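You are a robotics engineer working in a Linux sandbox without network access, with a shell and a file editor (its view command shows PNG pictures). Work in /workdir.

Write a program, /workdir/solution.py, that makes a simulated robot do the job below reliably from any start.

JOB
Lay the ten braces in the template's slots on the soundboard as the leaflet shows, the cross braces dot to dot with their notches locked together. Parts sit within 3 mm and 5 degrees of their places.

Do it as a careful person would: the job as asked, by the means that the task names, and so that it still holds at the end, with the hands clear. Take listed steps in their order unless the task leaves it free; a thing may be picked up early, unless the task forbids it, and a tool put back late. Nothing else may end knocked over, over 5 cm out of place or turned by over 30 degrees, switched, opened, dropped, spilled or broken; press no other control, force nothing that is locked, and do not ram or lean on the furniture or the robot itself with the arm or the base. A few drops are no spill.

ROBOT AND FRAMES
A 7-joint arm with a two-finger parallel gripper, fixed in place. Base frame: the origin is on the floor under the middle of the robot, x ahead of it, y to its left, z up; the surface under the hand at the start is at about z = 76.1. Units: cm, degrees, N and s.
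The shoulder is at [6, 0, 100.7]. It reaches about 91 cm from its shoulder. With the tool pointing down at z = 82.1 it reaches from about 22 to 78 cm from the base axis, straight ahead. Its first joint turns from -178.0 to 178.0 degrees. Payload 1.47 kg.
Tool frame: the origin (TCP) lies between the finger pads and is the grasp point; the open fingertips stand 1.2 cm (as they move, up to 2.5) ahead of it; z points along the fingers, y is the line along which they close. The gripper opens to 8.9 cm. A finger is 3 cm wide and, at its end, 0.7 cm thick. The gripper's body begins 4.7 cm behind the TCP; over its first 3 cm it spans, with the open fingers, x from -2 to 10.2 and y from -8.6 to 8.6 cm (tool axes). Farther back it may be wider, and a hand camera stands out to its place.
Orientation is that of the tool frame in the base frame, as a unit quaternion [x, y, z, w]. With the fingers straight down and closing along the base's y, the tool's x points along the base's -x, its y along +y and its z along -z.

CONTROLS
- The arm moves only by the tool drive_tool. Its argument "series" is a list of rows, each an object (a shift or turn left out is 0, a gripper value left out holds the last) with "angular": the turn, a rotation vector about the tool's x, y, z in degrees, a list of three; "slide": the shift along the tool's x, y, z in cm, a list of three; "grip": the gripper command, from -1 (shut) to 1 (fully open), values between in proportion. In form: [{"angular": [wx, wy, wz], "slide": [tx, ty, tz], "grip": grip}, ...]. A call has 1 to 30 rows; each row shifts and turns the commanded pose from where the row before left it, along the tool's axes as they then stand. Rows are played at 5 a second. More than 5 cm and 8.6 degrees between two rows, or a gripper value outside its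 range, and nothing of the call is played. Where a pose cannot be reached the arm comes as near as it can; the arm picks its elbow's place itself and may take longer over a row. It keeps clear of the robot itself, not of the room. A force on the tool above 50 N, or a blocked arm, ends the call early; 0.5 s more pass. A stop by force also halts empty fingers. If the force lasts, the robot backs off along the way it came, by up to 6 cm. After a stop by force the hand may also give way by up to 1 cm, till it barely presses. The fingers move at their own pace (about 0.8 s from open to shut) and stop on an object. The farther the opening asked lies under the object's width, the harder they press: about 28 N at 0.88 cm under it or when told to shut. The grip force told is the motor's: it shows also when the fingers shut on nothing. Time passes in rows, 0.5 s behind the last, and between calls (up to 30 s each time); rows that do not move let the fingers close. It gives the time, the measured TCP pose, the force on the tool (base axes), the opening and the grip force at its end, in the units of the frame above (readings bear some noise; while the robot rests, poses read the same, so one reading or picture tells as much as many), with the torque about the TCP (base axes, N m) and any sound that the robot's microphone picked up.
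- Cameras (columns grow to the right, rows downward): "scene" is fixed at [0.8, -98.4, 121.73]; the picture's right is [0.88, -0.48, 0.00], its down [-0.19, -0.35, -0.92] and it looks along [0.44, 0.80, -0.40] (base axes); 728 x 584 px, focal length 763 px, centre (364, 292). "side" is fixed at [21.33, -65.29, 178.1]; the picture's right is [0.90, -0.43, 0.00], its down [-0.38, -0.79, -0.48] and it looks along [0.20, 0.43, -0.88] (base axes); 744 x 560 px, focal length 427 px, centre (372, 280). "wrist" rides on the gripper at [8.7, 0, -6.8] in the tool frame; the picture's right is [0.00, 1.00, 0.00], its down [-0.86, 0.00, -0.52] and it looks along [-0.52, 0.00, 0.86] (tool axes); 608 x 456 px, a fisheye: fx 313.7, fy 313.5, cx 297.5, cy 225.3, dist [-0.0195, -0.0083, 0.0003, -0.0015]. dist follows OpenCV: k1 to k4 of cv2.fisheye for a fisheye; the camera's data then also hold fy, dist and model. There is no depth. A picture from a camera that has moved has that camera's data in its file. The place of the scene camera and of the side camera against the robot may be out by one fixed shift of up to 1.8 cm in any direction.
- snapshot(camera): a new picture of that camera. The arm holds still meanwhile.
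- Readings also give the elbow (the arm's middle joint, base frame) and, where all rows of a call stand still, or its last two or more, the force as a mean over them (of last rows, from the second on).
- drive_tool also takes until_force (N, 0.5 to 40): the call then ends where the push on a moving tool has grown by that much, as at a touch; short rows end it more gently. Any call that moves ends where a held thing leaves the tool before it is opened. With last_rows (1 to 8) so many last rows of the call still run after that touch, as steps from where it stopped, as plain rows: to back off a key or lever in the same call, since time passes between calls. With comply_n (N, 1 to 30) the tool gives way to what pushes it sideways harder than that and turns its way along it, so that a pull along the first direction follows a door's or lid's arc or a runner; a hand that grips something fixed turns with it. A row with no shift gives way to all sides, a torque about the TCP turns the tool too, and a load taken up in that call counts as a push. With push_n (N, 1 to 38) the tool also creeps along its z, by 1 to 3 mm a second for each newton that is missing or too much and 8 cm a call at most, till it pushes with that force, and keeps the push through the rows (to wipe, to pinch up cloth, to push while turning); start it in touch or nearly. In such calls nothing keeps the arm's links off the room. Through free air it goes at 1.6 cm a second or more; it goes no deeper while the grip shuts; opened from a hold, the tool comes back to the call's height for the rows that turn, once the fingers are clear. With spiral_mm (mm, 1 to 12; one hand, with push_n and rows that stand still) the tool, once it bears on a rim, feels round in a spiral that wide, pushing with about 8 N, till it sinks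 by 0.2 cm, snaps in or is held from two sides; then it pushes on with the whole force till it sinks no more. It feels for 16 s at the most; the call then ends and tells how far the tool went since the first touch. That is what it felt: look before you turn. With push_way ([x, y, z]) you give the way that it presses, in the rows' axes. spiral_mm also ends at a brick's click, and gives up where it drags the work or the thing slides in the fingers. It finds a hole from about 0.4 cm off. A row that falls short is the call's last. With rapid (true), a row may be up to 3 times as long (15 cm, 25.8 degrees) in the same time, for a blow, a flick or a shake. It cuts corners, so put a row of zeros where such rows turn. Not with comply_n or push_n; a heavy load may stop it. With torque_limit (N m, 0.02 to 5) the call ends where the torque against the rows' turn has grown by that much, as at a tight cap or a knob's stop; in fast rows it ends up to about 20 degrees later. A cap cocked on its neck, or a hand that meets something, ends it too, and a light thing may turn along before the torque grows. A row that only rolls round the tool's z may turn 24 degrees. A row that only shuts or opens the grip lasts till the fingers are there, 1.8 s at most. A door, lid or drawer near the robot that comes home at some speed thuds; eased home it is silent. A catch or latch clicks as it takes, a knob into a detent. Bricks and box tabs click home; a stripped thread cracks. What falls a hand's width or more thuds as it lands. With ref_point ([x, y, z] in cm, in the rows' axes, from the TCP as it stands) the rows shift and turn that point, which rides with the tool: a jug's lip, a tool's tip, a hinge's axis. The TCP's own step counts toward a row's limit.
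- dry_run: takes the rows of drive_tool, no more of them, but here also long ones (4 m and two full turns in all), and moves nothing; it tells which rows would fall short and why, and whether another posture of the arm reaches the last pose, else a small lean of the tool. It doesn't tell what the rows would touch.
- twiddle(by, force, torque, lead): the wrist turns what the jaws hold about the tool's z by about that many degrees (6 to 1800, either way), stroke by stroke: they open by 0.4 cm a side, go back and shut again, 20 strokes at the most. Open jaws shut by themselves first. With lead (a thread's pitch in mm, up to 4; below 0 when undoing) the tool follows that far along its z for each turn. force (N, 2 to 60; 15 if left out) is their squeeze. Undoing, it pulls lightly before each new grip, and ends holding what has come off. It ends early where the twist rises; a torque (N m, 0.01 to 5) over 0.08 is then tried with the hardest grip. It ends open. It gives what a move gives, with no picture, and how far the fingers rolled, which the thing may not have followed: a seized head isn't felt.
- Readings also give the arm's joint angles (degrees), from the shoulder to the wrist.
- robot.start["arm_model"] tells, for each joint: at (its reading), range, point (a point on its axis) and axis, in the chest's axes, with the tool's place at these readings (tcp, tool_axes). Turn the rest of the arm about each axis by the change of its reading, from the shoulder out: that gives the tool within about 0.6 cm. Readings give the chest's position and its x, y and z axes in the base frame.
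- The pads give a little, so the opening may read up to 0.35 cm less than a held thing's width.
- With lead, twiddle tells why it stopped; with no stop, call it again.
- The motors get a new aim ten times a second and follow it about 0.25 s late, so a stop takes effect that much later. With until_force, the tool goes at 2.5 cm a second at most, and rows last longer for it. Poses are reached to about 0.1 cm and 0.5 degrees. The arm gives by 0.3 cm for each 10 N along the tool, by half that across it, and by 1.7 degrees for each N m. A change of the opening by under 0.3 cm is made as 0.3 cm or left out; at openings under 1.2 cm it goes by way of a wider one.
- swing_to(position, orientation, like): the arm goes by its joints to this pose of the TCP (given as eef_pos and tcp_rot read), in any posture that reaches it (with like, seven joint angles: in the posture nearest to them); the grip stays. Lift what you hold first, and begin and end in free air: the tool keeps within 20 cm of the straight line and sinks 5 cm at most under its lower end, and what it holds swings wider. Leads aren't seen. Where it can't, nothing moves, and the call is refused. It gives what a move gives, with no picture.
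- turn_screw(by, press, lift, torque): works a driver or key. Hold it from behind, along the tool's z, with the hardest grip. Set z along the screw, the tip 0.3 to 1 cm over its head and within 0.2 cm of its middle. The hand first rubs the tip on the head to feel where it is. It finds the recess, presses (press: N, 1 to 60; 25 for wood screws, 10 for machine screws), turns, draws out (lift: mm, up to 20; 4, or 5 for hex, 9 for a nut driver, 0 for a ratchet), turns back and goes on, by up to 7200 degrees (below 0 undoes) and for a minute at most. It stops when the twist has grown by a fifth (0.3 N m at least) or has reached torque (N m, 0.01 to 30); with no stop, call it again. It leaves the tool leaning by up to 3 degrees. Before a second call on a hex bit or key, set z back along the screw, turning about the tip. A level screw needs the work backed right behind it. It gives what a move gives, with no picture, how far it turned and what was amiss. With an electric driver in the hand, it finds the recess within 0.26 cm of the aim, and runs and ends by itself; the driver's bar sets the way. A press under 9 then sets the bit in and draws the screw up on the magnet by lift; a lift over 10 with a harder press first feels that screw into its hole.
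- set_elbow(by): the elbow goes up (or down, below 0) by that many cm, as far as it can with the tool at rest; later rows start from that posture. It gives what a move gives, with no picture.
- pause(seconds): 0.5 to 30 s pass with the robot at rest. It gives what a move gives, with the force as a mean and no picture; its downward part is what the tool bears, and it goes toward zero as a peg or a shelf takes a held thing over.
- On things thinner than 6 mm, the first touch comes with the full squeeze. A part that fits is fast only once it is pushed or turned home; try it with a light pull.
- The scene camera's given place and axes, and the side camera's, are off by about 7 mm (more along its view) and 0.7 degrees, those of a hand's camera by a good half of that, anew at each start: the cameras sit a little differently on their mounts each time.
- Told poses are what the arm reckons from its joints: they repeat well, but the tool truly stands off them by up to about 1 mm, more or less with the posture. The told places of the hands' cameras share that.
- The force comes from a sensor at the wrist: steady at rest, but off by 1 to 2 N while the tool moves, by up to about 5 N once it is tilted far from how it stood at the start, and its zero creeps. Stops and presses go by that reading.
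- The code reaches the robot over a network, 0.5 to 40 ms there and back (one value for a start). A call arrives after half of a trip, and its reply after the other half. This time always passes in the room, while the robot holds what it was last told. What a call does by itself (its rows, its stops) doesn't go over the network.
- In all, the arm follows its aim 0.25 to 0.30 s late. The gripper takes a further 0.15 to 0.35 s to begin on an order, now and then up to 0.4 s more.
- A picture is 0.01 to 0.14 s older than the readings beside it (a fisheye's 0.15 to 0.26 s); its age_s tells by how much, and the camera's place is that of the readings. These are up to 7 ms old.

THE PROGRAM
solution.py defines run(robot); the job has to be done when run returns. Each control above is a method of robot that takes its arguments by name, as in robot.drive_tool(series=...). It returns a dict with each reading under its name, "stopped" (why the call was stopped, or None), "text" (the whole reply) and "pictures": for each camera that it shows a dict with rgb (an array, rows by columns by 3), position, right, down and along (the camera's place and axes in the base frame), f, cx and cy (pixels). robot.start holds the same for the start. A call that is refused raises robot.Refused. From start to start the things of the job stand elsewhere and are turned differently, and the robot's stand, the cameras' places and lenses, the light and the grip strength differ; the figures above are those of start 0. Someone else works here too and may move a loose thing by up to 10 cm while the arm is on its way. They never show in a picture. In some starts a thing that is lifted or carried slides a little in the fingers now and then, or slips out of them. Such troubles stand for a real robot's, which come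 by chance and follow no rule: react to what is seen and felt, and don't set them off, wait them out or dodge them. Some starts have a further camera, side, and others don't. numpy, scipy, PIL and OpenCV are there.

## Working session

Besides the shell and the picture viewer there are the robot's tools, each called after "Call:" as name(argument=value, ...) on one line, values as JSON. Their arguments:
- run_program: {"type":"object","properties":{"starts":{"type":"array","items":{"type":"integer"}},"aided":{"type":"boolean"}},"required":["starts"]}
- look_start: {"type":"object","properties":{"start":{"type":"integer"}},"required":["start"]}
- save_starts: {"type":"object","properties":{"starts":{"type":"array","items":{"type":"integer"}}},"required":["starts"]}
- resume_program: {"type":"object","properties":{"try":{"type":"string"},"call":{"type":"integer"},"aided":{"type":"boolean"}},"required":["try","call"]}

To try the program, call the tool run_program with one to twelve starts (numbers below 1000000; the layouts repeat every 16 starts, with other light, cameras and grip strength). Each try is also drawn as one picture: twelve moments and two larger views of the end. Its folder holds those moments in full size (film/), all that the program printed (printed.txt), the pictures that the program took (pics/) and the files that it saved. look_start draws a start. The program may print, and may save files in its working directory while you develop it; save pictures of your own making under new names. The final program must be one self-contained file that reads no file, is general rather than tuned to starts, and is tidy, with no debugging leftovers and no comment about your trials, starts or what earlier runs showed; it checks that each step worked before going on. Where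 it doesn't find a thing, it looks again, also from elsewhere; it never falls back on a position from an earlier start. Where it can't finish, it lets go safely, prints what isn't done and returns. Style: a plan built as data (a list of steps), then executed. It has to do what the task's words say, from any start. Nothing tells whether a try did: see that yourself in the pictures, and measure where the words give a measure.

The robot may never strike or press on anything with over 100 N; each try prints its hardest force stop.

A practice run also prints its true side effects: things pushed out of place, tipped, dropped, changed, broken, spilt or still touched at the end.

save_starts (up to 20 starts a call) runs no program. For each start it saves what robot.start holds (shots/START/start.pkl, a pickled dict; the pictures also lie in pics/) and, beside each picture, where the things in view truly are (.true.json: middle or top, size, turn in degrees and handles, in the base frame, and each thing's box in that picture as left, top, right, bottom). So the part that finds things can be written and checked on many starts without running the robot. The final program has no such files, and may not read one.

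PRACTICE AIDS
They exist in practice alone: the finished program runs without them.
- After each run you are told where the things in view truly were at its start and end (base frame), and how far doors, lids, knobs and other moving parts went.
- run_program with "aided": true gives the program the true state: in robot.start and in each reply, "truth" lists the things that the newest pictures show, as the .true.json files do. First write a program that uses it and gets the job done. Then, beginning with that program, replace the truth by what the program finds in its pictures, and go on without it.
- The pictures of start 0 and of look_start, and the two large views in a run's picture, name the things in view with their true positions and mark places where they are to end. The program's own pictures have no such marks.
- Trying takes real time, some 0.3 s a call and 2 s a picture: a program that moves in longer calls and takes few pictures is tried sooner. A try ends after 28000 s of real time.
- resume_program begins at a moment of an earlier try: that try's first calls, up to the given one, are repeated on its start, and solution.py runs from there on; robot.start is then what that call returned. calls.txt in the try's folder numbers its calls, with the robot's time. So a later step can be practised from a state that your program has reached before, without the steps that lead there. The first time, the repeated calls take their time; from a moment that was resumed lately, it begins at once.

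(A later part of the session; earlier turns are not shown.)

```bash
cd /workdir; grep -v -E "sightings|board seen" runs/010_start0/trace.txt | cut -c1-230 | head -110; tail -1 runs/010_start0/trace.txt
```

```text
[4|1] board [41.275 -6.516 77.07 ] 89.73831565277234 [ 0.027 -0.025  0.116 -0.072  0.024 -0.006] 0.9265639165911151
[7|2] board [41.352 -6.539 76.487] 90.00341351355206 [ 0.025 -0.116  0.693 -0.052  0.028 -0.28 ] 0.929551692589204
[10|3] board [41.524 -6.188 76.479] 90.05538103266879 [-0.361 -0.206  0.656 -0.009  0.046 -0.325] 0.9297445255474452
[13|4] board [41.541 -6.193 76.49 ] 90.01995913170072 [-0.341 -0.202  0.628  0.016  0.027 -0.29 ] 0.9287671232876712
[22|7] room [62.141 -5.393 73.89 ] 90.0 [62.4 41.8] 1 (array([66.741, -0.593, 73.89 ]), np.float64(-76.47935324774592))
[22|7] ===== red-dotted cross brace 34.1
[26|8] standing red-dotted cross brace [45.99  29.186 73.929] -7.31 {dot:1.00 end:1.00 side:1.00}
[26|8] grasp 0.09 True [ 0.    0.   -3.12  0.    0.    0.  ] [0. 0. 0.] [ 36.131  22.8     0.    122.949   0.003  34.253  43.437]
[29|9] standing red-dotted cross brace [46.09  29.126 74.004] -7.34 {dot:1.00 end:1.00 side:1.00}
[31|9] closed 0.81 [ 0.016 -0.026 -0.016 -0.107  0.127  0.117] [-0.3, -0.1, 0.0]
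[32|10] held [-0.015 -0.047 -0.022  0.     0.014  0.141] {dot:1.00 end:1.00 side:0.80} free [-0.015 -0.053 -0.077  0.    -0.151  0.18 ] {dot:1.00 end:0.00 side:0.84}
[37|11] held [-0.004 -0.004 -0.009 -0.     0.016 -0.031] {dot:1.00 end:1.00 side:0.85} free [-0.006 -0.005 -0.024 -0.     0.019 -0.026] {dot:1.00 end:1.00 side:0.85}
[40|12] held [-0.002  0.002 -0.012  0.     0.009 -0.022] {dot:1.00 end:1.00 side:0.85} free [-0.    -0.003 -0.047 -0.    -0.138  0.007] {dot:1.00 end:0.00 side:0.86}
[40|12] hover error [ 0.042 -0.007  0.927 -0.056  0.154 -0.067] ends -0.024 0.01 resid [ 0.02   0.005 -0.056 -0.085 -0.148  0.061]
[41|12] DOWN red-dotted cross brace 0 [ 0.151 -0.001  0.456  0.065 -0.115 -0.038] [-0.5, 0.0, 1.3] [-0.12, -0.18, 0.0]
[44|13] held [-0.002  0.001 -0.004 -0.     0.007  0.004] {dot:1.00 end:1.00 side:0.83} free [ 0.    -0.002 -0.029 -0.    -0.114  0.027] {dot:1.00 end:0.00 side:0.84}
[44|13] hover error [-0.037  0.032  0.882  0.04   0.068 -0.041] ends 0.022 0.043 resid [ 0.004 -0.019  0.032  0.034 -0.025  0.018]
[45|13] DOWN red-dotted cross brace 1 [-0.009  0.036  0.06   0.176 -0.029  0.088] [-0.4, -0.2, -0.1] [0.01, -0.06, 0.01]
[49|14] seated [-0.015  0.033  0.022 -0.     0.001 -0.136] {dot:1.00 end:1.00 side:1.00}
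[49|14] ===== blue-dotted cross brace 72.5
[53|15] standing blue-dotted cross brace [37.764 22.053 73.922] 10.43 {dot:1.00 end:1.00 side:1.00}
[53|15] grasp 0.05 True [ 0.    0.   -3.12  0.    0.    0.  ] [ 0. -0. -0.] [ 34.78    7.462   0.    146.443   0.002  26.099  24.346]
[56|16] standing blue-dotted cross brace [37.787 22.048 73.987] 10.47 {dot:1.00 end:1.00 side:1.00}
[58|16] closed 0.81 [ 0.046 -0.014 -0.033 -0.228 -0.015  0.029] [-0.2, -0.1, 0.0]
[59|17] held [ 0.02  -0.048 -0.01   0.    -0.009  0.113] {dot:1.00 end:1.00 side:0.94} free [ 0.025 -0.052 -0.036  0.    -0.171  0.14 ] {dot:1.00 end:0.00 side:0.94}
[64|18] held [ 0.001  0.011 -0.011  0.    -0.026 -0.046] {dot:1.00 end:1.00 side:0.90} free [ 0.019  0.002 -0.074 -0.    -0.588  0.034] {dot:1.00 end:0.00 side:0.92}
[67|19] held [ 0.002  0.001  0.023  0.    -0.005 -0.007] {dot:1.00 end:1.00 side:0.91} free [ 0.005  0.002  0.038  0.    -0.012 -0.011] {dot:1.00 end:1.00 side:0.95}
[67|19] hover error [ 0.001 -0.004  1.895  0.016 -0.145  0.072] ends 0.014 -0.023 resid [-0.027  0.008 -0.003 -0.022  0.169 -0.103]
[68|19] DOWN blue-dotted cross brace 0 [-0.046  0.029  0.054  0.015  0.104  0.091] [-0.8, 0.0, 0.6] [0.06, -0.08, -0.05]
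[72|20] seated [-0.072  0.04   0.076 -0.    -0.03  -0.01 ] {dot:1.00 end:1.00 side:1.00}
[72|20] ===== long tone bar 101.2
[76|21] standing long tone bar [45.471 45.533 73.942] 54.34 {end:1.00 side:1.00}
[76|21] grasp 0.65 True [-0.681  0.    -3.21   0.     6.     0.   ] [-0.  0. -0.] [ 48.99   36.581   0.    101.168   0.945  36.283  -6.093]
[79|22] standing long tone bar [45.505 45.509 74.03 ] 54.4 {end:1.00 side:1.00}
[81|22] closed 0.63 [-0.001  0.045  0.003 -0.018  0.054  0.039] [-0.4, -0.2, 0.0]
[82|23] held [ 0.003 -0.047  0.018  0.    -0.028  0.143] {end:1.00 side:1.00} free [-0.027 -0.041  0.129  0.    -0.914  0.187] {end:1.00 side:0.99}
[85|23] STOPPED swing_to the held thing left the tool; the commanded pose is now the measured one
[89|24] standing long tone bar [ 35.807 -35.449  73.89 ] 173.38 {end:0.50 side:0.50}
[93|25] standing long tone bar [56.92   8.844 73.892] 111.03 {end:0.00 side:0.20}
[97|26] standing long tone bar [26.824 11.757 73.889] 50.16 {end:0.00 side:0.15}
[101|27] standing long tone bar [35.77  17.581 73.891] -168.17 {end:0.00 side:0.20}
[105|28] standing long tone bar [46.917 31.33  73.908] -137.58 {end:0.00 side:0.80}
[109|29] standing long tone bar [24.191  4.251 73.889] 78.37 {end:0.20 side:0.13}
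[113|30] standing long tone bar [ 47.389 -27.708  73.895] -169.52 {end:0.00 side:0.18}
[114|30] REFUSED swing_to it found no way there; nothing moved
[118|31] standing long tone bar [ 30.489 -13.05   73.893] 75.66 {end:0.20 side:0.20}
[119|31] REFUSED swing_to it found no way there; nothing moved
[123|32] standing long tone bar [28.069 -4.367 73.893] 115.67 {end:0.20 side:0.25}
[127|33] standing long tone bar [ 30.382 -13.25   73.889] 76.25 {end:0.20 side:0.20}
[131|34] standing long tone bar [ 29.74  -24.549  73.889] 108.86 {end:0.00 side:0.09}
[139|36] standing long tone bar [ 35.758 -36.017  73.89 ] 173.5 {end:0.50 side:0.50}
[143|37] standing long tone bar [27.629 -4.064 73.9  ] 115.24 {end:0.30 side:0.16}
[147|38] standing long tone bar [ 34.633 -27.459  73.892] 162.84 {end:0.00 side:0.14}
[151|39] standing long tone bar [55.272 -3.507 73.894] 59.07 {end:0.30 side:0.32}
[155|40] standing long tone bar [ 30.394 -13.455  73.89 ] 75.24 {end:0.00 side:0.16}
[159|41] standing long tone bar [58.226  4.555 73.891] 88.74 {end:0.00 side:0.18}
[164|42] standing long tone bar [56.696 11.087 73.89 ] 119.65 {end:0.00 side:0.16}
[168|43] standing long tone bar [46.854 31.275 73.908] -137.6 {end:0.00 side:0.80}
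[172|44] standing long tone bar [34.924 17.408 73.891] -169.06 {end:0.00 side:0.19}
[176|45] standing long tone bar [27.951 13.419 73.892] -142.06 {end:0.30 side:0.19}
[180|46] standing long tone bar [25.125  7.886 73.891] 70.64 {end:0.00 side:0.14}
[184|47] standing long tone bar [ 45.236 -28.041  73.894] -174.08 {end:0.00 side:0.23}
[184|47] ===== short tone bar 279.7
[188|48] standing short tone bar [ 57.486 -46.618  73.94 ] -170.49 {end:1.00 side:1.00}
[188|48] grasp 0.1 True [ 0.    0.   -3.12  0.    0.    0.  ] [  -0.    0. -180.] [-42.169  59.722   0.     58.215  -0.     62.065 -51.687]
[191|49] standing short tone bar [ 57.498 -46.643  74.018] -170.51 {end:1.00 side:1.00}
[193|49] closed 0.63 [-0.063 -0.034  0.038 -0.105 -0.121 -0.153] [-0.4, -0.2, 0.1]
[194|50] held [-0.007 -0.05   0.012  0.    -0.031  0.035] {end:1.00 side:1.00} free [ 0.016 -0.045  0.081  0.    -0.538  0.044] {end:1.00 side:1.00}
[199|51] held [-0.003  0.004  0.026  0.    -0.03   0.028] {end:1.00 side:1.00} free [ 0.026  0.01   0.114 -0.    -0.663  0.038] {end:1.00 side:1.00}
[202|52] held [ 0.005 -0.001  0.005  0.    -0.035  0.013] {end:1.00 side:1.00} free [ 0.027  0.003  0.069  0.    -0.518  0.023] {end:1.00 side:1.00}
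[202|52] hover error [ 0.002  0.009  0.869  0.087 -0.064  0.045] ends 0.015 0.003 resid [-0.047  0.003 -0.006  0.109  0.063 -0.049]
[203|52] DOWN short tone bar 0 [ 0.059  0.014  0.006  0.005 -0.122  0.121] [-0.5, -0.3, 0.2] [0.04, -0.06, 0.0]
[207|53] seated [ 0.059  0.013  0.011  0.     0.002 -0.134] {end:1.00 side:1.00}
[207|53] ===== finger brace 306.4
[211|54] standing finger brace [ 30.295 -30.363  73.899] 143.64 {end:0.80 foot:0.20 side:1.00}
[211|54] grasp 0.03 True [ 0.    0.   -3.12  0.    0.    0.  ] [  -0.    0. -180.] [-51.363   7.841   0.    145.968  -0.     26.192 -15.011]
[214|55] standing finger brace [ 30.27  -30.368  73.921] 143.56 {end:1.00 foot:1.00 side:1.00}
[216|55] closed 0.63 [-0.003  0.03  -0.019 -0.145 -0.072 -0.077] [-0.3, 0.0, 0.4]
[217|56] held [ 0.007 -0.042  0.014  0.     0.009  0.051] {side:0.00} free [ 0.034 -0.046  0.048  0.    -0.007  0.144] {side:0.00}
[222|57] held [-0.  0.  0. -0. -0.  0.] {side:0.00} free [-0.  0.  0. -0. -0.  0.] {side:0.00}
[225|58] held [ 0.  0.  0. -0.  0.  0.] {side:0.00} free [ 0.  0.  0. -0.  0.  0.] {side:0.00}
[225|58] hover error [-0.085  0.045  0.93  -0.095  0.109  0.035] ends 0.046 0.043 resid [-0.08  -0.055 -0.036 -0.077 -0.062 -0.014]
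[226|58] DOWN finger brace 0 [-0.027  0.011  0.05  -0.046  0.066  0.118] [-0.3, -0.2, 0.2] [0.04, -0.05, 0.0]
[230|59] seated [-0.013  0.008  0.033  0.     0.015 -0.066] {end:1.00 foot:0.00 side:1.00}
[230|59] ===== finger brace 333.1
[234|60] standing finger brace [ 25.869 -41.381  73.892] 144.42 {end:0.50 foot:1.00 side:1.00}
[238|61] standing finger brace [ 39.912 -50.964  73.912] 94.5 {end:1.00 side:1.00}
[238|61] grasp 0.06 True [ 0.    0.   -3.12  0.    0.    0.  ] [  -0.    0. -180.] [-56.374  41.119   0.     91.727  -0.     47.154  29.122]
[241|62] standing finger brace [ 39.9   -50.915  73.946] 94.51 {end:1.00 foot:1.00 side:1.00}
[243|62] closed 0.63 [ 0.    -0.071  0.006  0.24   0.091 -0.276] [-0.3, 0.1, 0.2]
[244|63] held [-0.031 -0.042  0.016  0.     0.012  0.021] {side:0.00} free [-0.059 -0.039  0.011  0.     0.814 -0.114] {side:0.00}
[249|64] held [ 0. -0.  0.  0.  0.  0.] {side:0.00} free [ 0. -0.  0.  0.  0.  0.] {side:0.00}
[252|65] held [ 0. -0. -0.  0.  0.  0.] {side:0.00} free [ 0. -0. -0.  0.  0.  0.] {side:0.00}
[252|65] hover error [ 0.072  0.015  0.853 -0.08  -0.483 -0.122] ends 0.01 0.021 resid [ 0.027 -0.037  0.03  -0.05   0.405  0.132]
[253|65] DOWN finger brace 0 [ 0.013  0.003  0.472 -0.194 -0.244 -0.07 ] [-0.6, -0.6, 0.7] [0.1, -0.06, 0.0]
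[256|66] held [-0.  0.  0.  0.  0.  0.] {side:0.00} free [-0.  0.  0.  0.  0.  0.] {side:0.00}
[256|66] hover error [ 0.011  0.039  0.919  0.083 -0.244 -0.183] ends 0.031 0.047 resid [ 0.014 -0.022 -0.005  0.095  0.201  0.156]
[257|66] DOWN finger brace 1 [-0.035  0.022  0.505  0.049 -0.091 -0.21 ] [-0.3, -0.5, 0.2] [0.08, -0.06, 0.01]
[260|67] held [ 0.  0. -0.  0.  0.  0.] {side:0.00} free [ 0.  0. -0.  0.  0.  0.] {side:0.00}
[260|67] hover error [ 0.057 -0.008  0.846  0.156 -0.07   0.069] ends -0.005 -0.011 resid [ 0.028  0.019  0.034  0.15   0.127 -0.054]
[261|67] DOWN finger brace 2 [ 0.023 -0.003  0.485  0.182  0.065  0.144] [0.1, -0.2, 1.0] [0.03, 0.0, 0.0]
[264|68] held [ 0.  0.  0. -0. -0. -0.] {side:0.00} free [ 0.  0.  0. -0. -0. -0.] {side:0.00}
[264|68] hover error [ 0.014  0.03   0.898  0.19  -0.051 -0.093] ends 0.026 0.034 resid [ 0.018 -0.017  0.019  0.184  0.037  0.098]
[265|68] DOWN finger brace 3 [ 0.001 -0.031  0.522  0.202  0.163 -0.081] [-0.3, -0.4, 0.1] [0.07, -0.04, 0.0]
[268|69] held [ 0.  0.  0. -0.  0.  0.] {side:0.00} free [ 0.  0.  0. -0.  0.  0.] {side:0.00}
[268|69] hover error [ 0.012  0.04   0.792  0.206 -0.028 -0.078] ends 0.037 0.043 resid [ 0.009 -0.021  0.11   0.159  0.036  0.083]
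[269|69] DOWN finger brace 4 [ 0.021 -0.019  0.494  0.248  0.172 -0.078] [-0.1, -0.1, 0.5] [0.02, 0.0, 0.0]
[272|70] held [-0.  0. -0. -0.  0.  0.] {side:0.00} free [-0.  0. -0. -0.  0.  0.] {side:0.00}
[272|70] hover error [ 0.033  0.021  0.865  0.007 -0.135 -0.048] ends 0.019 0.023 resid [ 0.013 -0.033  0.02  -0.004  0.178  0.118]
[273|70] DOWN finger brace 5 [-0.034  0.025  0.479 -0.001  0.018 -0.009] [0.1, -0.4, 1.5] [0.06, -0.04, 0.0]
[716|171] END real 1209 cpu 75
```

```bash
cd /workdir; ls; ls runs; wc -l dev/parts/*.py dev/*.py; cat dev/build.sh; cat dev/parts/a_base.py
```

```text
__pycache__
dev
pics
runs
shots
solution.py
start0
002_start10
003_start0
004_start0
005_start0
006_start0
007_start0
008_start0
009_start0
010_start0
  156 dev/parts/a_base.py
  243 dev/parts/b_view.py
  224 dev/parts/c_room.py
  138 dev/parts/d_arm.py
  510 dev/parts/e_job.py
   30 dev/ba.py
   88 dev/ba2.py
   27 dev/g.py
   35 dev/harness.py
   21 dev/lib.py
   62 dev/x_common.py
 1534 total
#!/bin/bash
cd /workdir
if [ "$1" = final ]; then cat dev/parts/*.py | grep -v '# DEV$' > solution.py; else cat dev/parts/*.py dev/harness.py > solution.py; fi
python3 -m py_compile solution.py && wc -l solution.py
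"""Lays the ten braces into the slots of the soundboard's template.

Lengths are in cm, angles in degrees, poses are 4 x 4 matrices. A brace's frame has its origin
in the middle of its foot, x along it (toward the dot, if it has one) and z up. The board's frame
lies in the template's top, with x toward the tail and y toward the blue dot.
"""
from dataclasses import dataclass, field
from itertools import product

import cv2
import numpy as np
from scipy.interpolate import CubicSpline
from scipy.ndimage import gaussian_filter1d
from scipy.spatial.transform import Rotation

# ---------------------------------------------------------------- the parts


@dataclass(frozen=True)
class Kind:
    """A brace's shape: a flat top between two tapers."""
    name: str
    length: float
    width: float
    height: float
    taper: float
    end_height: float
    dot: str = ""

    def profile(self):
        """The corners (x, z) of the top, from one end to the other."""
        share, rise = np.array([0, 0.435, 1]), np.array([0, 0.585, 1])
        x = self.length / 2 - self.taper * share
        z = self.end_height + (self.height - self.end_height) * rise
        return np.r_[-x, x[::-1]], np.r_[z, z[::-1]]


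RED = Kind("red-dotted cross brace", 29.5, 0.8, 1.6, 6.0, 0.48, "red")
BLUE = Kind("blue-dotted cross brace", 29.5, 0.8, 1.6, 6.0, 0.48, "blue")
LONG_TONE = Kind("long tone bar", 19.1, 0.65, 1.4, 4.5, 0.45)
SHORT_TONE = Kind("short tone bar", 14.4, 0.65, 1.4, 3.45, 0.45)
FINGER = Kind("finger brace", 4.8, 0.65, 1.35, 1.2, 0.48)
WIDE = Kind("wide transverse brace", 20.4, 1.2, 1.7, 3.45, 0.51)
NARROW = Kind("narrow transverse brace", 14.4, 0.9, 1.5, 2.8, 0.5)
KINDS = (RED, BLUE, LONG_TONE, SHORT_TONE, FINGER, WIDE, NARROW)
NOTCH_AT, DOT_AT, DOT_RADIUS, DOT_RISE = 3.25, 7.49, 0.315, 0.05


@dataclass(frozen=True)
class Step:
    """One brace and its slot, given by its middle and direction in the board's frame."""
    kind: Kind
    x: float
    y: float
    turn: float


PLAN = [
    Step(RED, 1.952, 2.297, -135.0),
    Step(BLUE, 1.952, -2.297, 135.0),
    Step(LONG_TONE, 14.265, -0.602, -69.13),
    Step(SHORT_TONE, 18.021, 3.599, -66.73),
    Step(FINGER, 3.155, 8.04, -75.0),
    Step(FINGER, 6.2, 11.08, -75.0),
    Step(FINGER, 3.155, -8.04, 75.0),
    Step(FINGER, 6.2, -11.08, 75.0),
    Step(WIDE, -14.055, 0.0, 90.0),
    Step(NARROW, -18.265, 0.0, 90.0),
]

SLOT_DEPTH, SLOT_PLAY_ALONG, SLOT_PLAY_ACROSS = 0.5, 0.22, 0.12
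BOARD_HEIGHT = 2.6
USUAL_TOP = 76.6
HOLE = (-7.828, 0.0, 4.475)
BOARD_DOTS = {"red": (-6.451, -8.028, 0.614), "blue": (-6.451, 8.028, 0.614)}
BRIDGE_PLATE = np.array([[5.444, 2.961], [8.292, 5.619], [8.292, -5.619], [5.444, -2.961]])
OUTLINE = CubicSpline(np.linspace(0, np.pi, 37), [
    23.40, 23.44, 23.48, 23.53, 23.49, 23.33, 23.08, 22.69, 22.12, 21.31, 20.34, 19.16, 17.80,
    16.36, 14.86, 13.48, 12.32, 11.44, 10.77, 10.30, 10.00, 9.88, 9.96, 10.19, 10.74, 11.73,
    13.42, 15.73, 17.92, 19.52, 20.64, 21.22, 21.32, 21.21, 21.06, 20.97, 21.03], bc_type="clamped")
RIM = 1.0
LEAFLET_WIDTH, LEAFLET_DEPTH, LEAFLET_HEIGHT, LEAFLET_LEAN = 42.0, 19.3, 26.5, 30.0

# ---------------------------------------------------------------- poses


def rigid(shift=(0, 0, 0), turn=(0, 0, 0)):
    pose = np.eye(4)
    pose[:3, :3] = cv2.Rodrigues(np.radians(np.array(turn, float)))[0]
    pose[:3, 3] = shift
    return pose


def level(x, y, z, turn):
    return rigid((x, y, z), (0, 0, turn))


def nudged(pose, change):
    """The pose shifted and turned along its own axes."""
    return pose @ rigid(change[:3], change[3:6])


def raised(pose, by):
    return rigid((0, 0, by)) @ pose


def inverse(pose):
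    return np.linalg.inv(pose)


def offset(start, end):
    """The shift and turn, along the axes of start, that lead to end."""
    step = inverse(start) @ end
    return np.r_[step[:3, 3], Rotation.from_matrix(step[:3, :3]).as_rotvec(degrees=True)]


def apply(pose, points):
    return np.asarray(points) @ pose[:3, :3].T + pose[:3, 3]


def heading(pose):
    return np.degrees(np.arctan2(pose[1, 0], pose[0, 0]))


def wrapped(angle):
    return (angle + 180) % 360 - 180


def direction(angle):
    return np.array([np.cos(np.radians(angle)), np.sin(np.radians(angle))])


def unit(vectors):
    return vectors / (np.linalg.norm(vectors, axis=-1, keepdims=True) + 1e-12)


def outline(grow=0.0, count=240):
    """Points round the template and their outward normals."""
    angle = np.linspace(-np.pi, np.pi, count, endpoint=False)
    radius, slope = OUTLINE(np.abs(angle))[:, None], (OUTLINE(np.abs(angle), 1) * np.sign(angle))[:, None]
    radial = np.c_[np.cos(angle), np.sin(angle)]
    normal = unit(radial * radius - radial[:, ::-1] * [-1, 1] * slope)
    return radial * radius + grow * normal, normal


def beyond_outline(points):
    """About how far points, given in the board's frame, lie outside the template's outline."""
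    angle = np.abs(np.arctan2(points[..., 1], points[..., 0]))
    radius = OUTLINE(angle)
    return (np.hypot(points[..., 0], points[..., 1]) - radius) * radius / np.hypot(radius, OUTLINE(angle, 1))


def slot_pose(step):
    """The frame of the seated brace in the board's frame."""
    return level(step.x, step.y, -SLOT_DEPTH, step.turn)
```

```bash
cd /workdir; cat dev/parts/b_view.py dev/parts/c_room.py
```

```text
# ---------------------------------------------------------------- pictures

CAMERA_IN_TOOL = np.array([[0, -0.8557, -0.5175, 8.66], [1, 0, 0, 0], [0, -0.5175, 0.8557, -6.75], [0, 0, 0, 1]])
CAMERA_IN_TOOL[:3, :3] = Rotation.from_matrix(CAMERA_IN_TOOL[:3, :3]).as_matrix()
FINGER_TIP, FINGER_HALF_WIDTH, FULL_GAP = 2.47, 1.5, 8.88
CHANNELS = {"top": (-0.3, 0, 1), "wood": (0.7, 0.3, -0.2), "red": (1, -1, 0), "blue": (-1, 0, 1)}


class View:
    """A picture with its camera. For the wrist camera, gap is the fingers' opening."""

    def __init__(self, picture, gap=None, mount_error=np.zeros(6)):
        self.rgb = np.asarray(picture["rgb"], np.float32)
        self.told = np.eye(4)
        axes = np.array([picture["right"], picture["down"], picture["along"]]).T
        self.told[:3, :3] = Rotation.from_matrix(axes).as_matrix()
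        self.told[:3, 3] = picture["position"]
        self.pose = nudged(self.told, mount_error)
        self.tool = self.told @ inverse(CAMERA_IN_TOOL)
        self.gap = gap
        self.focal = np.array([picture["f"], picture.get("fy", picture["f"])])
        self.centre = np.array([picture["cx"], picture["cy"]])
        self.dist = picture["dist"] if picture.get("model") == "fisheye" else None

    def stretch(self, angle):
        return np.polyval([*self.dist[::-1], 1], angle * angle)

    def pixels(self, points, pose=None):
        local = apply(inverse(self.pose if pose is None else pose), points)
        if self.dist is None:
            return local[..., :2] / np.maximum(local[..., 2:], 1e-3) * self.focal + self.centre
        radius = np.linalg.norm(local[..., :2], axis=-1, keepdims=True) + 1e-9
        angle = np.minimum(np.arctan2(radius, local[..., 2:]), 1.5)
        return local[..., :2] / radius * angle * self.stretch(angle) * self.focal + self.centre

    def sees(self, points):
        """Which points lie in the picture and are not behind the hand."""
        u, v = np.moveaxis(self.pixels(points), -1, 0)
        rows, columns = self.rgb.shape[:2]
        inside = (u > 5) & (u < columns - 6) & (v > 5) & (v < rows - 6)
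        if self.gap is None:
            return inside
        inside &= np.hypot(u - columns / 2, v - rows / 2) < 0.505 * columns
        eye = apply(inverse(self.tool), self.pose[:3, 3])
        ray = apply(inverse(self.tool), points) - eye
        tip = np.interp(self.gap, [2.6, 4.4, FULL_GAP], [FINGER_TIP, 2.32, 1.17])
        for x in np.linspace(-FINGER_HALF_WIDTH, FINGER_HALF_WIDTH, 4):
            share = (x - eye[0]) / np.minimum(ray[..., 0], -1e-6)
            across = np.abs(eye[1] + share * ray[..., 1]) - self.gap / 2
            back = tip - eye[2] - share * ray[..., 2]
            outer = np.interp(back, [0, 2, 4.5, 5], [1.1, 1.8, 2.6, 9])
            inner = np.interp(back, [4, 6], [-0.02, -0.02 - 0.25 * self.gap]) - 0.03 * self.gap
            inside &= ~((share < 1) & (back > -0.25) & (across > inner) & (across < outer))
        return inside & (ray[..., 2] > -0.345 * ray[..., 0])

    def sample(self, image, points):
        """The image's values at a grid of points."""
        uv = self.pixels(points).astype(np.float32)
        return cv2.remap(image, uv[..., 0], uv[..., 1], cv2.INTER_LINEAR)

    def channel(self, name):
        return self.rgb @ np.array(CHANNELS[name], np.float32)

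    def greenness(self):
        red, green, blue = np.moveaxis(cv2.GaussianBlur(self.rgb, (0, 0), 1.0), -1, 0)
        return (green - np.maximum(red, blue)) / (green + 15)


# ---------------------------------------------------------------- fitting shapes to a picture's edges


@dataclass
class Edges:
    """Points on a thing's edges. The named channel falls in the direction of the normal."""
    points: np.ndarray
    tangents: np.ndarray
    normals: np.ndarray
    channels: np.ndarray
    tags: np.ndarray

    @staticmethod
    def of(points, tangents, normals, channel, tag=""):
        points = np.atleast_2d(points)
        return Edges(points, np.broadcast_to(tangents, points.shape), np.broadcast_to(normals, points.shape),
                     np.full(len(points), channel), np.full(len(points), tag))

    @staticmethod
    def flat(points, z, normals, channel, tag=""):
        normals = np.broadcast_to(normals, points.shape)
        normals = np.c_[normals, np.zeros(len(points))]
        return Edges.of(np.c_[points, np.full(len(points), z)], np.cross(normals, (0, 0, 1)), normals, channel, tag)

    @staticmethod
    def circle(x, y, z, radius, count, sign, channel, tag=""):
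        radial = direction(np.arange(count) * 360 / count).T
        return Edges.flat((x, y) + radius * radial, z, sign * radial, channel, tag)

    @staticmethod
    def join(parts):
        return Edges(*(np.concatenate(column) for column in zip(*(vars(part).values() for part in parts))))

    def moved(self, pose):
        turn = pose[:3, :3].T
        return Edges(apply(pose, self.points), self.tangents @ turn, self.normals @ turn, self.channels, self.tags)

    def only(self, keep):
        return Edges(*(column[keep] for column in vars(self).values()))


def edge_slopes(view, edges, reach):
    """How steeply the picture falls across each edge, up to reach pixels to either side."""
    at = view.pixels(edges.points)
    along = unit(view.pixels(edges.points + 0.02 * edges.tangents) - at)
    across = along[:, ::-1] * [-1, 1]
    outward = view.pixels(edges.points + 0.02 * edges.normals) - at
    across *= np.where(np.sum(across * outward, 1) < 0, -1, 1)[:, None]
    shifts = np.arange(-reach - 3, reach + 3.01, 0.25)
    grid = at[:, None, None] + shifts[:, None, None] * across[:, None, None]
    grid = (grid + np.array([-1.5, 0, 1.5])[:, None] * along[:, None, None]).astype(np.float32)
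    profiles = np.zeros((len(at), len(shifts)))
    for name in set(edges.channels):
        mine = edges.channels == name
        uv = grid[mine].reshape(mine.sum(), -1, 2)
        values = cv2.remap(view.channel(name), uv[..., 0], uv[..., 1], cv2.INTER_LINEAR,
                           borderMode=cv2.BORDER_REPLICATE)
        profiles[mine] = values.reshape(mine.sum(), -1, 3).mean(2)
    slopes = -4 * gaussian_filter1d(profiles, 3.2, axis=1, order=1)
    return at, across, shifts[11:-11], slopes[:, 11:-11]


def find_edges(view, edges, reach):
    """For each edge point: whether an edge was found near it, where, and its normal in the picture."""
    at, across, shifts, slopes = edge_slopes(view, edges, reach)
    best = 1 + np.argmax(slopes[:, 1:-1], 1)
    before, peak, after = (slopes[np.arange(len(at)), best + k] for k in (-1, 0, 1))
    found = (peak > 3) & (peak >= before) & (peak >= after)
    shift = shifts[best] + 0.125 * (before - after) / np.minimum(before - 2 * peak + after, -1e-6)
    return found, at + shift[:, None] * across, across


def fit_edges(tracks, spread, reaches):
    """Finds the parameters that lay edges onto pictures.

    A track is (view, edges, place), where place(parameters) is the pose of the edges' frame.
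    spread tells how far each parameter may be from zero. Also gives each point's miss in pixels.
    """
    spread = np.array(spread, float)
    values = np.zeros(len(spread))
    for reach in reaches:
        matches = [find_edges(view, edges.moved(place(values)), reach) for view, edges, place in tracks]
        found = np.concatenate([match[0] for match in matches])

        def misses(trial):
            return np.concatenate([np.sum((view.pixels(apply(place(trial), edges.points)) - at) * across, 1)
                                   for (view, edges, place), (_, at, across) in zip(tracks, matches)])

        miss = misses(values)
        slope = np.array([misses(values + 1e-4 * row) - miss for row in np.eye(len(values))]).T[found] / 1e-4
        change = np.zeros(len(values))
        for scale in np.geomspace(max(0.4, reach / 2), max(0.4, reach / 6), 4):
            weight = 1 / (scale ** 2 + (miss[found] + slope @ change) ** 2)
            change = -np.linalg.solve(slope.T @ (slope * weight[:, None]) + np.diag(spread ** -2),
                                      slope.T @ (weight * miss[found]) + values / spread ** 2)
        values += change
    return values, np.where(found, np.abs(misses(values)), np.inf)


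def hidden_by(view, points, kind, pose, margin=0.15):
    """Which points lie behind a brace."""
    eye = apply(inverse(pose), view.pose[:3, 3])
    ray = apply(inverse(pose), points) - eye
    high = np.array([kind.length / 2, kind.width / 2, kind.height]) + margin
    low = np.array([-high[0], -high[1], -margin])
    ray = np.where(np.abs(ray) < 1e-9, 1e-9, ray)
    first, second = (low - eye) / ray, (high - eye) / ray
    enters, leaves = np.minimum(first, second).max(-1), np.maximum(first, second).min(-1)
    return (enters < leaves) & (enters < 1)


def template_edges():
    parts = []
    for step in PLAN:
        length, width = step.kind.length + SLOT_PLAY_ALONG, step.kind.width + SLOT_PLAY_ACROSS
        along = np.linspace(0.4 - length / 2, length / 2 - 0.4, int(length / 0.35))
        if step.kind.dot:
            along = along[np.abs(along - NOTCH_AT) > 0.9]
        across = np.array([-0.15, 0, 0.15])
        pose = level(step.x, step.y, 0, step.turn)
        for side in (1, -1):
            wall = Edges.flat(np.c_[along, np.full(len(along), side * width / 2)], 0, (0, -side), "top")
            end = Edges.flat(np.c_[np.full(3, side * length / 2), across], 0, (-side, 0), "top")
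            parts += [wall.moved(pose), end.moved(pose)]
    parts.append(Edges.circle(*HOLE[:2], 0, HOLE[2], 70, -1, "top"))
    parts += [Edges.circle(x, y, DOT_RISE, radius, 14, 1, colour) for colour, (x, y, radius) in BOARD_DOTS.items()]
    for start, end in zip(BRIDGE_PLATE, np.roll(BRIDGE_PLATE, -1, 0)):
        share = np.linspace(0.12, 0.88, int(2 * np.linalg.norm(end - start)))[:, None]
        parts.append(Edges.flat(start + share * (end - start), -0.12, unit(end - start)[::-1] * [-1, 1], "wood"))
    points, normals = outline(count=200)
    return Edges.join(parts + [Edges.flat(points, 0, normals, "top")])


TEMPLATE_EDGES = template_edges()


def visible_template(view, board, braces=()):
    """The template's edges that the view shows well; braces are the (kind, pose) in the way."""
    points = apply(board, TEMPLATE_EDGES.points)
    keep = view.sees(points) & (unit(view.pose[:3, 3] - points)[:, 2] > 0.5)
    for kind, pose in braces:
        keep &= ~hidden_by(view, points, kind, pose, 0.25)
    return TEMPLATE_EDGES.only(keep)


def brace_edges(view, kind, pose):
    """The edges of the brace's top that the view shows, in the brace's frame."""
    eye = apply(inverse(pose), view.pose[:3, 3])
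    corner_x, corner_z = kind.profile()
    x = np.linspace(0.15 - kind.length / 2, kind.length / 2 - 0.15, 14 + int(3 * kind.length))
    if kind is RED:
        x = x[np.abs(x - NOTCH_AT) > 0.9]
    z = np.interp(x, corner_x, corner_z)
    rise = (np.interp(x + 0.01, corner_x, corner_z) - z) / 0.01
    facing = ((eye[2] - z) - rise * (eye[0] - x)) / np.hypot(eye[2] - z, eye[0] - x) > 0.12
    x, z, tangents = x[facing], z[facing], unit(np.c_[np.ones_like(rise), 0 * rise, rise])[facing]
    parts = [Edges.of(np.c_[x, np.full(len(x), side * kind.width / 2), z], tangents, (0, side, 0), "wood", "side")
             for side in (1, -1)]
    across = np.linspace(-0.28, 0.28, 5) * kind.width

    def crosswise(at, height, side, tag):
        outward = np.array([eye[2] - height, 0, at - eye[0]]) * side
        return Edges.of(np.c_[np.full(5, at), across, np.full(5, height)], (0, 1, 0), unit(outward), "wood", tag)

    for side in (1, -1):
        corner = np.argmax(side * (corner_x - eye[0]) / (eye[2] - corner_z))
        parts.append(crosswise(corner_x[corner] + 0.02 * side, corner_z[corner], side, "end"))
        if side * eye[0] - kind.length / 2 > 0.3 * eye[2]:
            parts.append(crosswise(side * kind.length / 2, 0, side, "foot"))
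    if kind.dot:
        parts.append(Edges.circle(DOT_AT, 0, kind.height + DOT_RISE, DOT_RADIUS, 16, 1, kind.dot, "dot"))
    edges = Edges.join(parts)
    return edges.only(view.sees(apply(pose, edges.points)))


# ---------------------------------------------------------------- finding things

GREEN = 0.08


def ground_grid(middle, reach, cell, z):
    span = np.arange(-reach, reach + cell / 2, cell)
    x, y = np.meshgrid(middle[0] + span, middle[1] + span)
    return np.stack([x, y, np.full_like(x, z)], -1)


def best_place(grid, maps, pattern, reach, turns):
    """Where and how turned a pattern best matches maps of the grid; gives (score, pose)."""
    local = ground_grid((0, 0), reach, grid[0, 1, 0] - grid[0, 0, 0], 0)
    best = (-np.inf, None)
    for turn in turns:
        kernels = pattern(apply(level(0, 0, 0, -turn), local))
        score = sum(cv2.filter2D(values.astype(np.float32), -1, kernel.astype(np.float32),
                                 borderType=cv2.BORDER_CONSTANT) for values, kernel in zip(maps, kernels))
        cell = np.unravel_index(np.argmax(score), score.shape)
        if score[cell] > best[0]:
            best = (score[cell], level(*grid[cell], turn))
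    return best


def contrast(inside, outside):
    return inside / inside.sum() - outside / outside.sum()


def rough_board(views):
    """The board's pose to about a centimetre, or None."""
    grid = ground_grid((0, 0), 85, 0.5, USUAL_TOP - 0.3)
    solid, warm, count = np.zeros((3, *grid.shape[:2]))
    for view in views:
        seen = view.sees(grid)
        red, _, blue = np.moveaxis(view.sample(cv2.GaussianBlur(view.rgb, (0, 0), 1.0), grid), -1, 0)
        solid += seen * np.where(view.sample(view.greenness(), grid) > GREEN, -0.5, 0.5)
        warm += seen * np.clip(3 * (red - blue) / (red + blue + 10), 0, 1)
        count += seen

    def pattern(points):
        out = beyond_outline(points)
        hole = np.hypot(points[..., 0] - HOLE[0], points[..., 1]) < HOLE[2]
        dark = (out < -0.5) & ~hole
        return (contrast(out < RIM, (out > RIM + 0.5) & (out < RIM + 3)),
                contrast((out > 0) & (out < RIM), dark) + 0.5 * contrast(hole, dark))

    maps = [solid / np.maximum(count, 1), warm / np.maximum(count, 1)]
    _, pose = best_place(grid, maps, pattern, 28, range(0, 360, 6))
    score, pose = best_place(grid, maps, pattern, 28, heading(pose) + np.arange(-4, 5))
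    return raised(pose, 0.3) if score > 0.7 else None


def fit_board(views, board, mount_error):
    """The board's pose and the wrist camera's mounting error that explain all views together.

    Also gives the share of the template's edges that were found in the worst view.
    """
    def track(index, view):
        def place(values):
            camera = nudged(nudged(view.told, mount_error + values[4:10]), values[10 + 6 * index:16 + 6 * index])
            return view.pose @ inverse(camera) @ board @ level(*values[:4])
        return view, visible_template(view, board), place

    tracks = [track(index, view) for index, view in enumerate(views)]
    slack = [0.03] * 3 + [0.06] * 3
    values, miss = fit_edges(tracks, [2, 2, 1, 4] + [0.5] * 6 + slack * len(views), (14, 9, 5, 3, 2, 1.5))
    shares = np.split(miss < 1, np.cumsum([len(edges.points) for _, edges, _ in tracks])[:-1])
    return board @ level(*values[:4]), mount_error + values[4:10], min(share.mean() for share in shares)


@dataclass
class Room:
    """The table, the walls round it and the leaflet, whose frame has y pointing backward."""
    table: np.ndarray
    half_size: np.ndarray
    open_side: int
    leaflet: np.ndarray = None

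    def edge_distances(self, points):
        local = apply(inverse(self.table), points)[..., :2]
        return np.concatenate([self.half_size - local, self.half_size + local], -1)

    def room_around(self, points):
        """How far points are from the walls and the leaflet."""
        room = np.delete(self.edge_distances(points), self.open_side, -1).min(-1)
        if self.leaflet is None:
            return room
        x, y, z = np.moveaxis(apply(inverse(self.leaflet), points), -1, 0)
        cos, sin = direction(LEAFLET_LEAN)
        beside = np.abs(x) - LEAFLET_WIDTH / 2
        before = np.maximum(z * sin - y * cos, z - LEAFLET_HEIGHT)
        outside = np.hypot(np.maximum(beside, 0), np.maximum(before, 0))
        return np.minimum(room, outside + np.minimum(np.maximum(beside, before), 0))

    def behind_leaflet(self, eye, points):
        if self.leaflet is None:
            return np.zeros(points.shape[:-1], bool)
        eye, points = apply(inverse(self.leaflet), eye), apply(inverse(self.leaflet), points)
        hidden = np.zeros(points.shape[:-1], bool)
        for z in np.linspace(0, LEAFLET_HEIGHT, 14):
            at = points + (eye - points) * ((z - points[..., 2]) / (eye[2] - points[..., 2]))[..., None]
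            front = z * np.tan(np.radians(LEAFLET_LEAN)) - 1
            hidden |= ((z < eye[2]) & (np.abs(at[..., 0]) < LEAFLET_WIDTH / 2 + 1)
                       & (at[..., 1] > front) & (at[..., 1] < LEAFLET_DEPTH + 1))
        return hidden


def map_room(views, board):
    """Finds the table by its green, and the leaflet as the patch on it where no green is seen."""
    z = board[2, 3] - BOARD_HEIGHT
    grid = ground_grid(board[:2, 3], 90, 0.4, z)
    green, seen = np.zeros((2, *grid.shape[:2]), bool)
    for view in views:
        visible = view.sees(grid) & (unit(view.pose[:3, 3] - grid)[..., 2] > 0.35)
        green |= visible & (view.sample(view.greenness(), grid) > GREEN)
        seen |= visible
    green = cv2.morphologyEx(green.astype(np.uint8), cv2.MORPH_OPEN, np.ones((3, 3))) > 0
    on_board = beyond_outline(apply(inverse(board), grid)) < RIM + 1
    _, labels = cv2.connectedComponents((green | on_board).astype(np.uint8))
    table_top = labels == labels[len(labels) // 2, len(labels) // 2]
    middle, size, turn = cv2.minAreaRect(grid[table_top & green][:, :2].astype(np.float32))
    room = Room(level(*middle, z, turn), np.array(size) / 2, 0)
    room.open_side = int(np.argmin(room.edge_distances(np.zeros(3))))

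    def pattern(points):
        x, y = np.abs(points[..., 0]) - LEAFLET_WIDTH / 2, points[..., 1]
        inside = (x < 0) & (y > 0) & (y < 6)
        return [contrast(inside & (y < 2), (x < 0) & (y < 0) & (y > -2))
                + contrast(inside & (x > -2), (x > 0) & (x < 2) & (y > 0) & (y < 6)),
                inside / inside.sum()]

    known = seen & ~on_board & (room.edge_distances(grid).min(-1) > 1)
    covered = np.where(green, -0.5, 0.5) * known
    facing = np.degrees(np.arctan2(board[1, 3], board[0, 3])) - 90
    _, pose = best_place(grid, [covered, covered], pattern, 24, facing + np.arange(-75, 76, 5))
    score, pose = best_place(grid, [covered, covered], pattern, 24, heading(pose) + np.arange(-3, 4))
    room.leaflet = pose if score > 1.2 else None
    return room


@dataclass(eq=False)
class Sighting:
    """A loose brace as a picture showed it; cut tells that part of it may have been hidden."""
    pose: np.ndarray
    length: float
    dot: str
    cut: bool
    quality: float
    ruled_out: set = field(default_factory=set)

    def distance(self, points):
        local = apply(inverse(self.pose), points)
        return np.hypot(np.maximum(np.abs(local[..., 0]) - self.length / 2, 0), local[..., 1])

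    def misfit(self, kind):
        """How badly this fits the kind of brace."""
        if kind in self.ruled_out or self.dot not in ("", kind.dot):
            return np.inf
        if self.cut:
            return 1.5 + 2 * max(0, self.length - kind.length) + 0.05 * (kind.length - self.length)
        return abs(self.length - kind.length) + 0.5 * (self.dot != kind.dot)


def open_table(view, points, board, room):
    """Which points above the table the view shows against the bare table."""
    eye = view.pose[:3, 3]
    clear = view.sees(points) & (unit(eye - points)[..., 2] > 0.6) & ~room.behind_leaflet(eye, points)
    for height in (0, 1.1, 2.2):
        z = room.table[2, 3] + height
        at = points + (eye - points) * ((z - points[..., 2]) / (eye[2] - points[..., 2]))[..., None]
        clear &= (beyond_outline(apply(inverse(board), at)) > RIM + 0.35) & (room.edge_distances(at).min(-1) > 0.5)
    return clear


def sight_braces(view, board, room):
    """The loose braces that a view shows on the table."""
    eye, z = view.pose[:3, 3], room.table[2, 3]
    reach = 1.3 * (eye[2] - z)
    grid = ground_grid(eye, reach, reach / 330, z + 1.2)
    clear = open_table(view, grid, board, room)
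    red, green, blue = np.moveaxis(view.sample(view.rgb, grid), -1, 0)
    table = (clear & (view.sample(view.greenness(), grid) > GREEN)).astype(np.float32)
    light = cv2.blur(green * table, (61, 61)) / (cv2.blur(table, (61, 61)) + 1e-3)
    wood = (red > 0.95 * green) & (red > 1.12 * blue) & (red > 1.05 * light)
    dots = {"red": red > 1.6 * green + 10, "blue": blue > 1.15 * np.maximum(red, green) + 10}
    mask = (clear & (wood | dots["red"] | dots["blue"])).astype(np.uint8)
    bridge = 2 * int(0.55 * 330 / reach) + 1
    mask = cv2.morphologyEx(mask, cv2.MORPH_CLOSE, cv2.getStructuringElement(cv2.MORPH_ELLIPSE, (bridge, bridge)))
    border = cv2.dilate((~clear).astype(np.uint8), np.ones((5, 5))) > 0
    count, labels = cv2.connectedComponents(mask)
    sightings = []
    for label in range(1, count):
        blob = labels == label
        points = grid[blob][:, :2]
        if len(points) < 20:
            continue
        axis = np.linalg.eigh(np.cov(points.T))[1][:, 1]
        along, across = points @ axis, points @ (axis[::-1] * [-1, 1])
        length = np.ptp(along)
        if length < 3 or not 0.08 < across.std() < 1.2:
            continue
        middle = axis * (along.min() + along.max()) / 2 + axis[::-1] * [-1, 1] * across.mean()
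        dot = next((name for name, spot in dots.items() if (spot & blob).sum() > 2), "")
        if dot and (grid[dots[dot] & blob][:, :2].mean(0) - middle) @ axis < 0:
            axis = -axis
        cut = bool((blob & border).any())
        quality = (eye[2] - z) / np.linalg.norm(eye - [*middle, z]) ** 2 * (0.1 if cut else 1)
        sightings.append(Sighting(level(*middle, z, np.degrees(np.arctan2(axis[1], axis[0]))),
                                  length, dot, cut, quality))
    return sightings


def fit_brace(view, kind, pose, spread, reaches):
    """Refines a brace's pose; also gives, for each sort of edge in view, the share that fits."""
    for stage in (reaches[:-1], reaches[-1:]):
        edges = brace_edges(view, kind, pose)
        if np.sum(edges.tags == "side") < 12:
            return pose, {"side": 0.0}
        change, miss = fit_edges([(view, edges, lambda values, start=pose: nudged(start, values))], spread, stage)
        pose = nudged(pose, change)
    return pose, {str(tag): float(np.mean(miss[edges.tags == tag] < 1)) for tag in set(edges.tags)}
```

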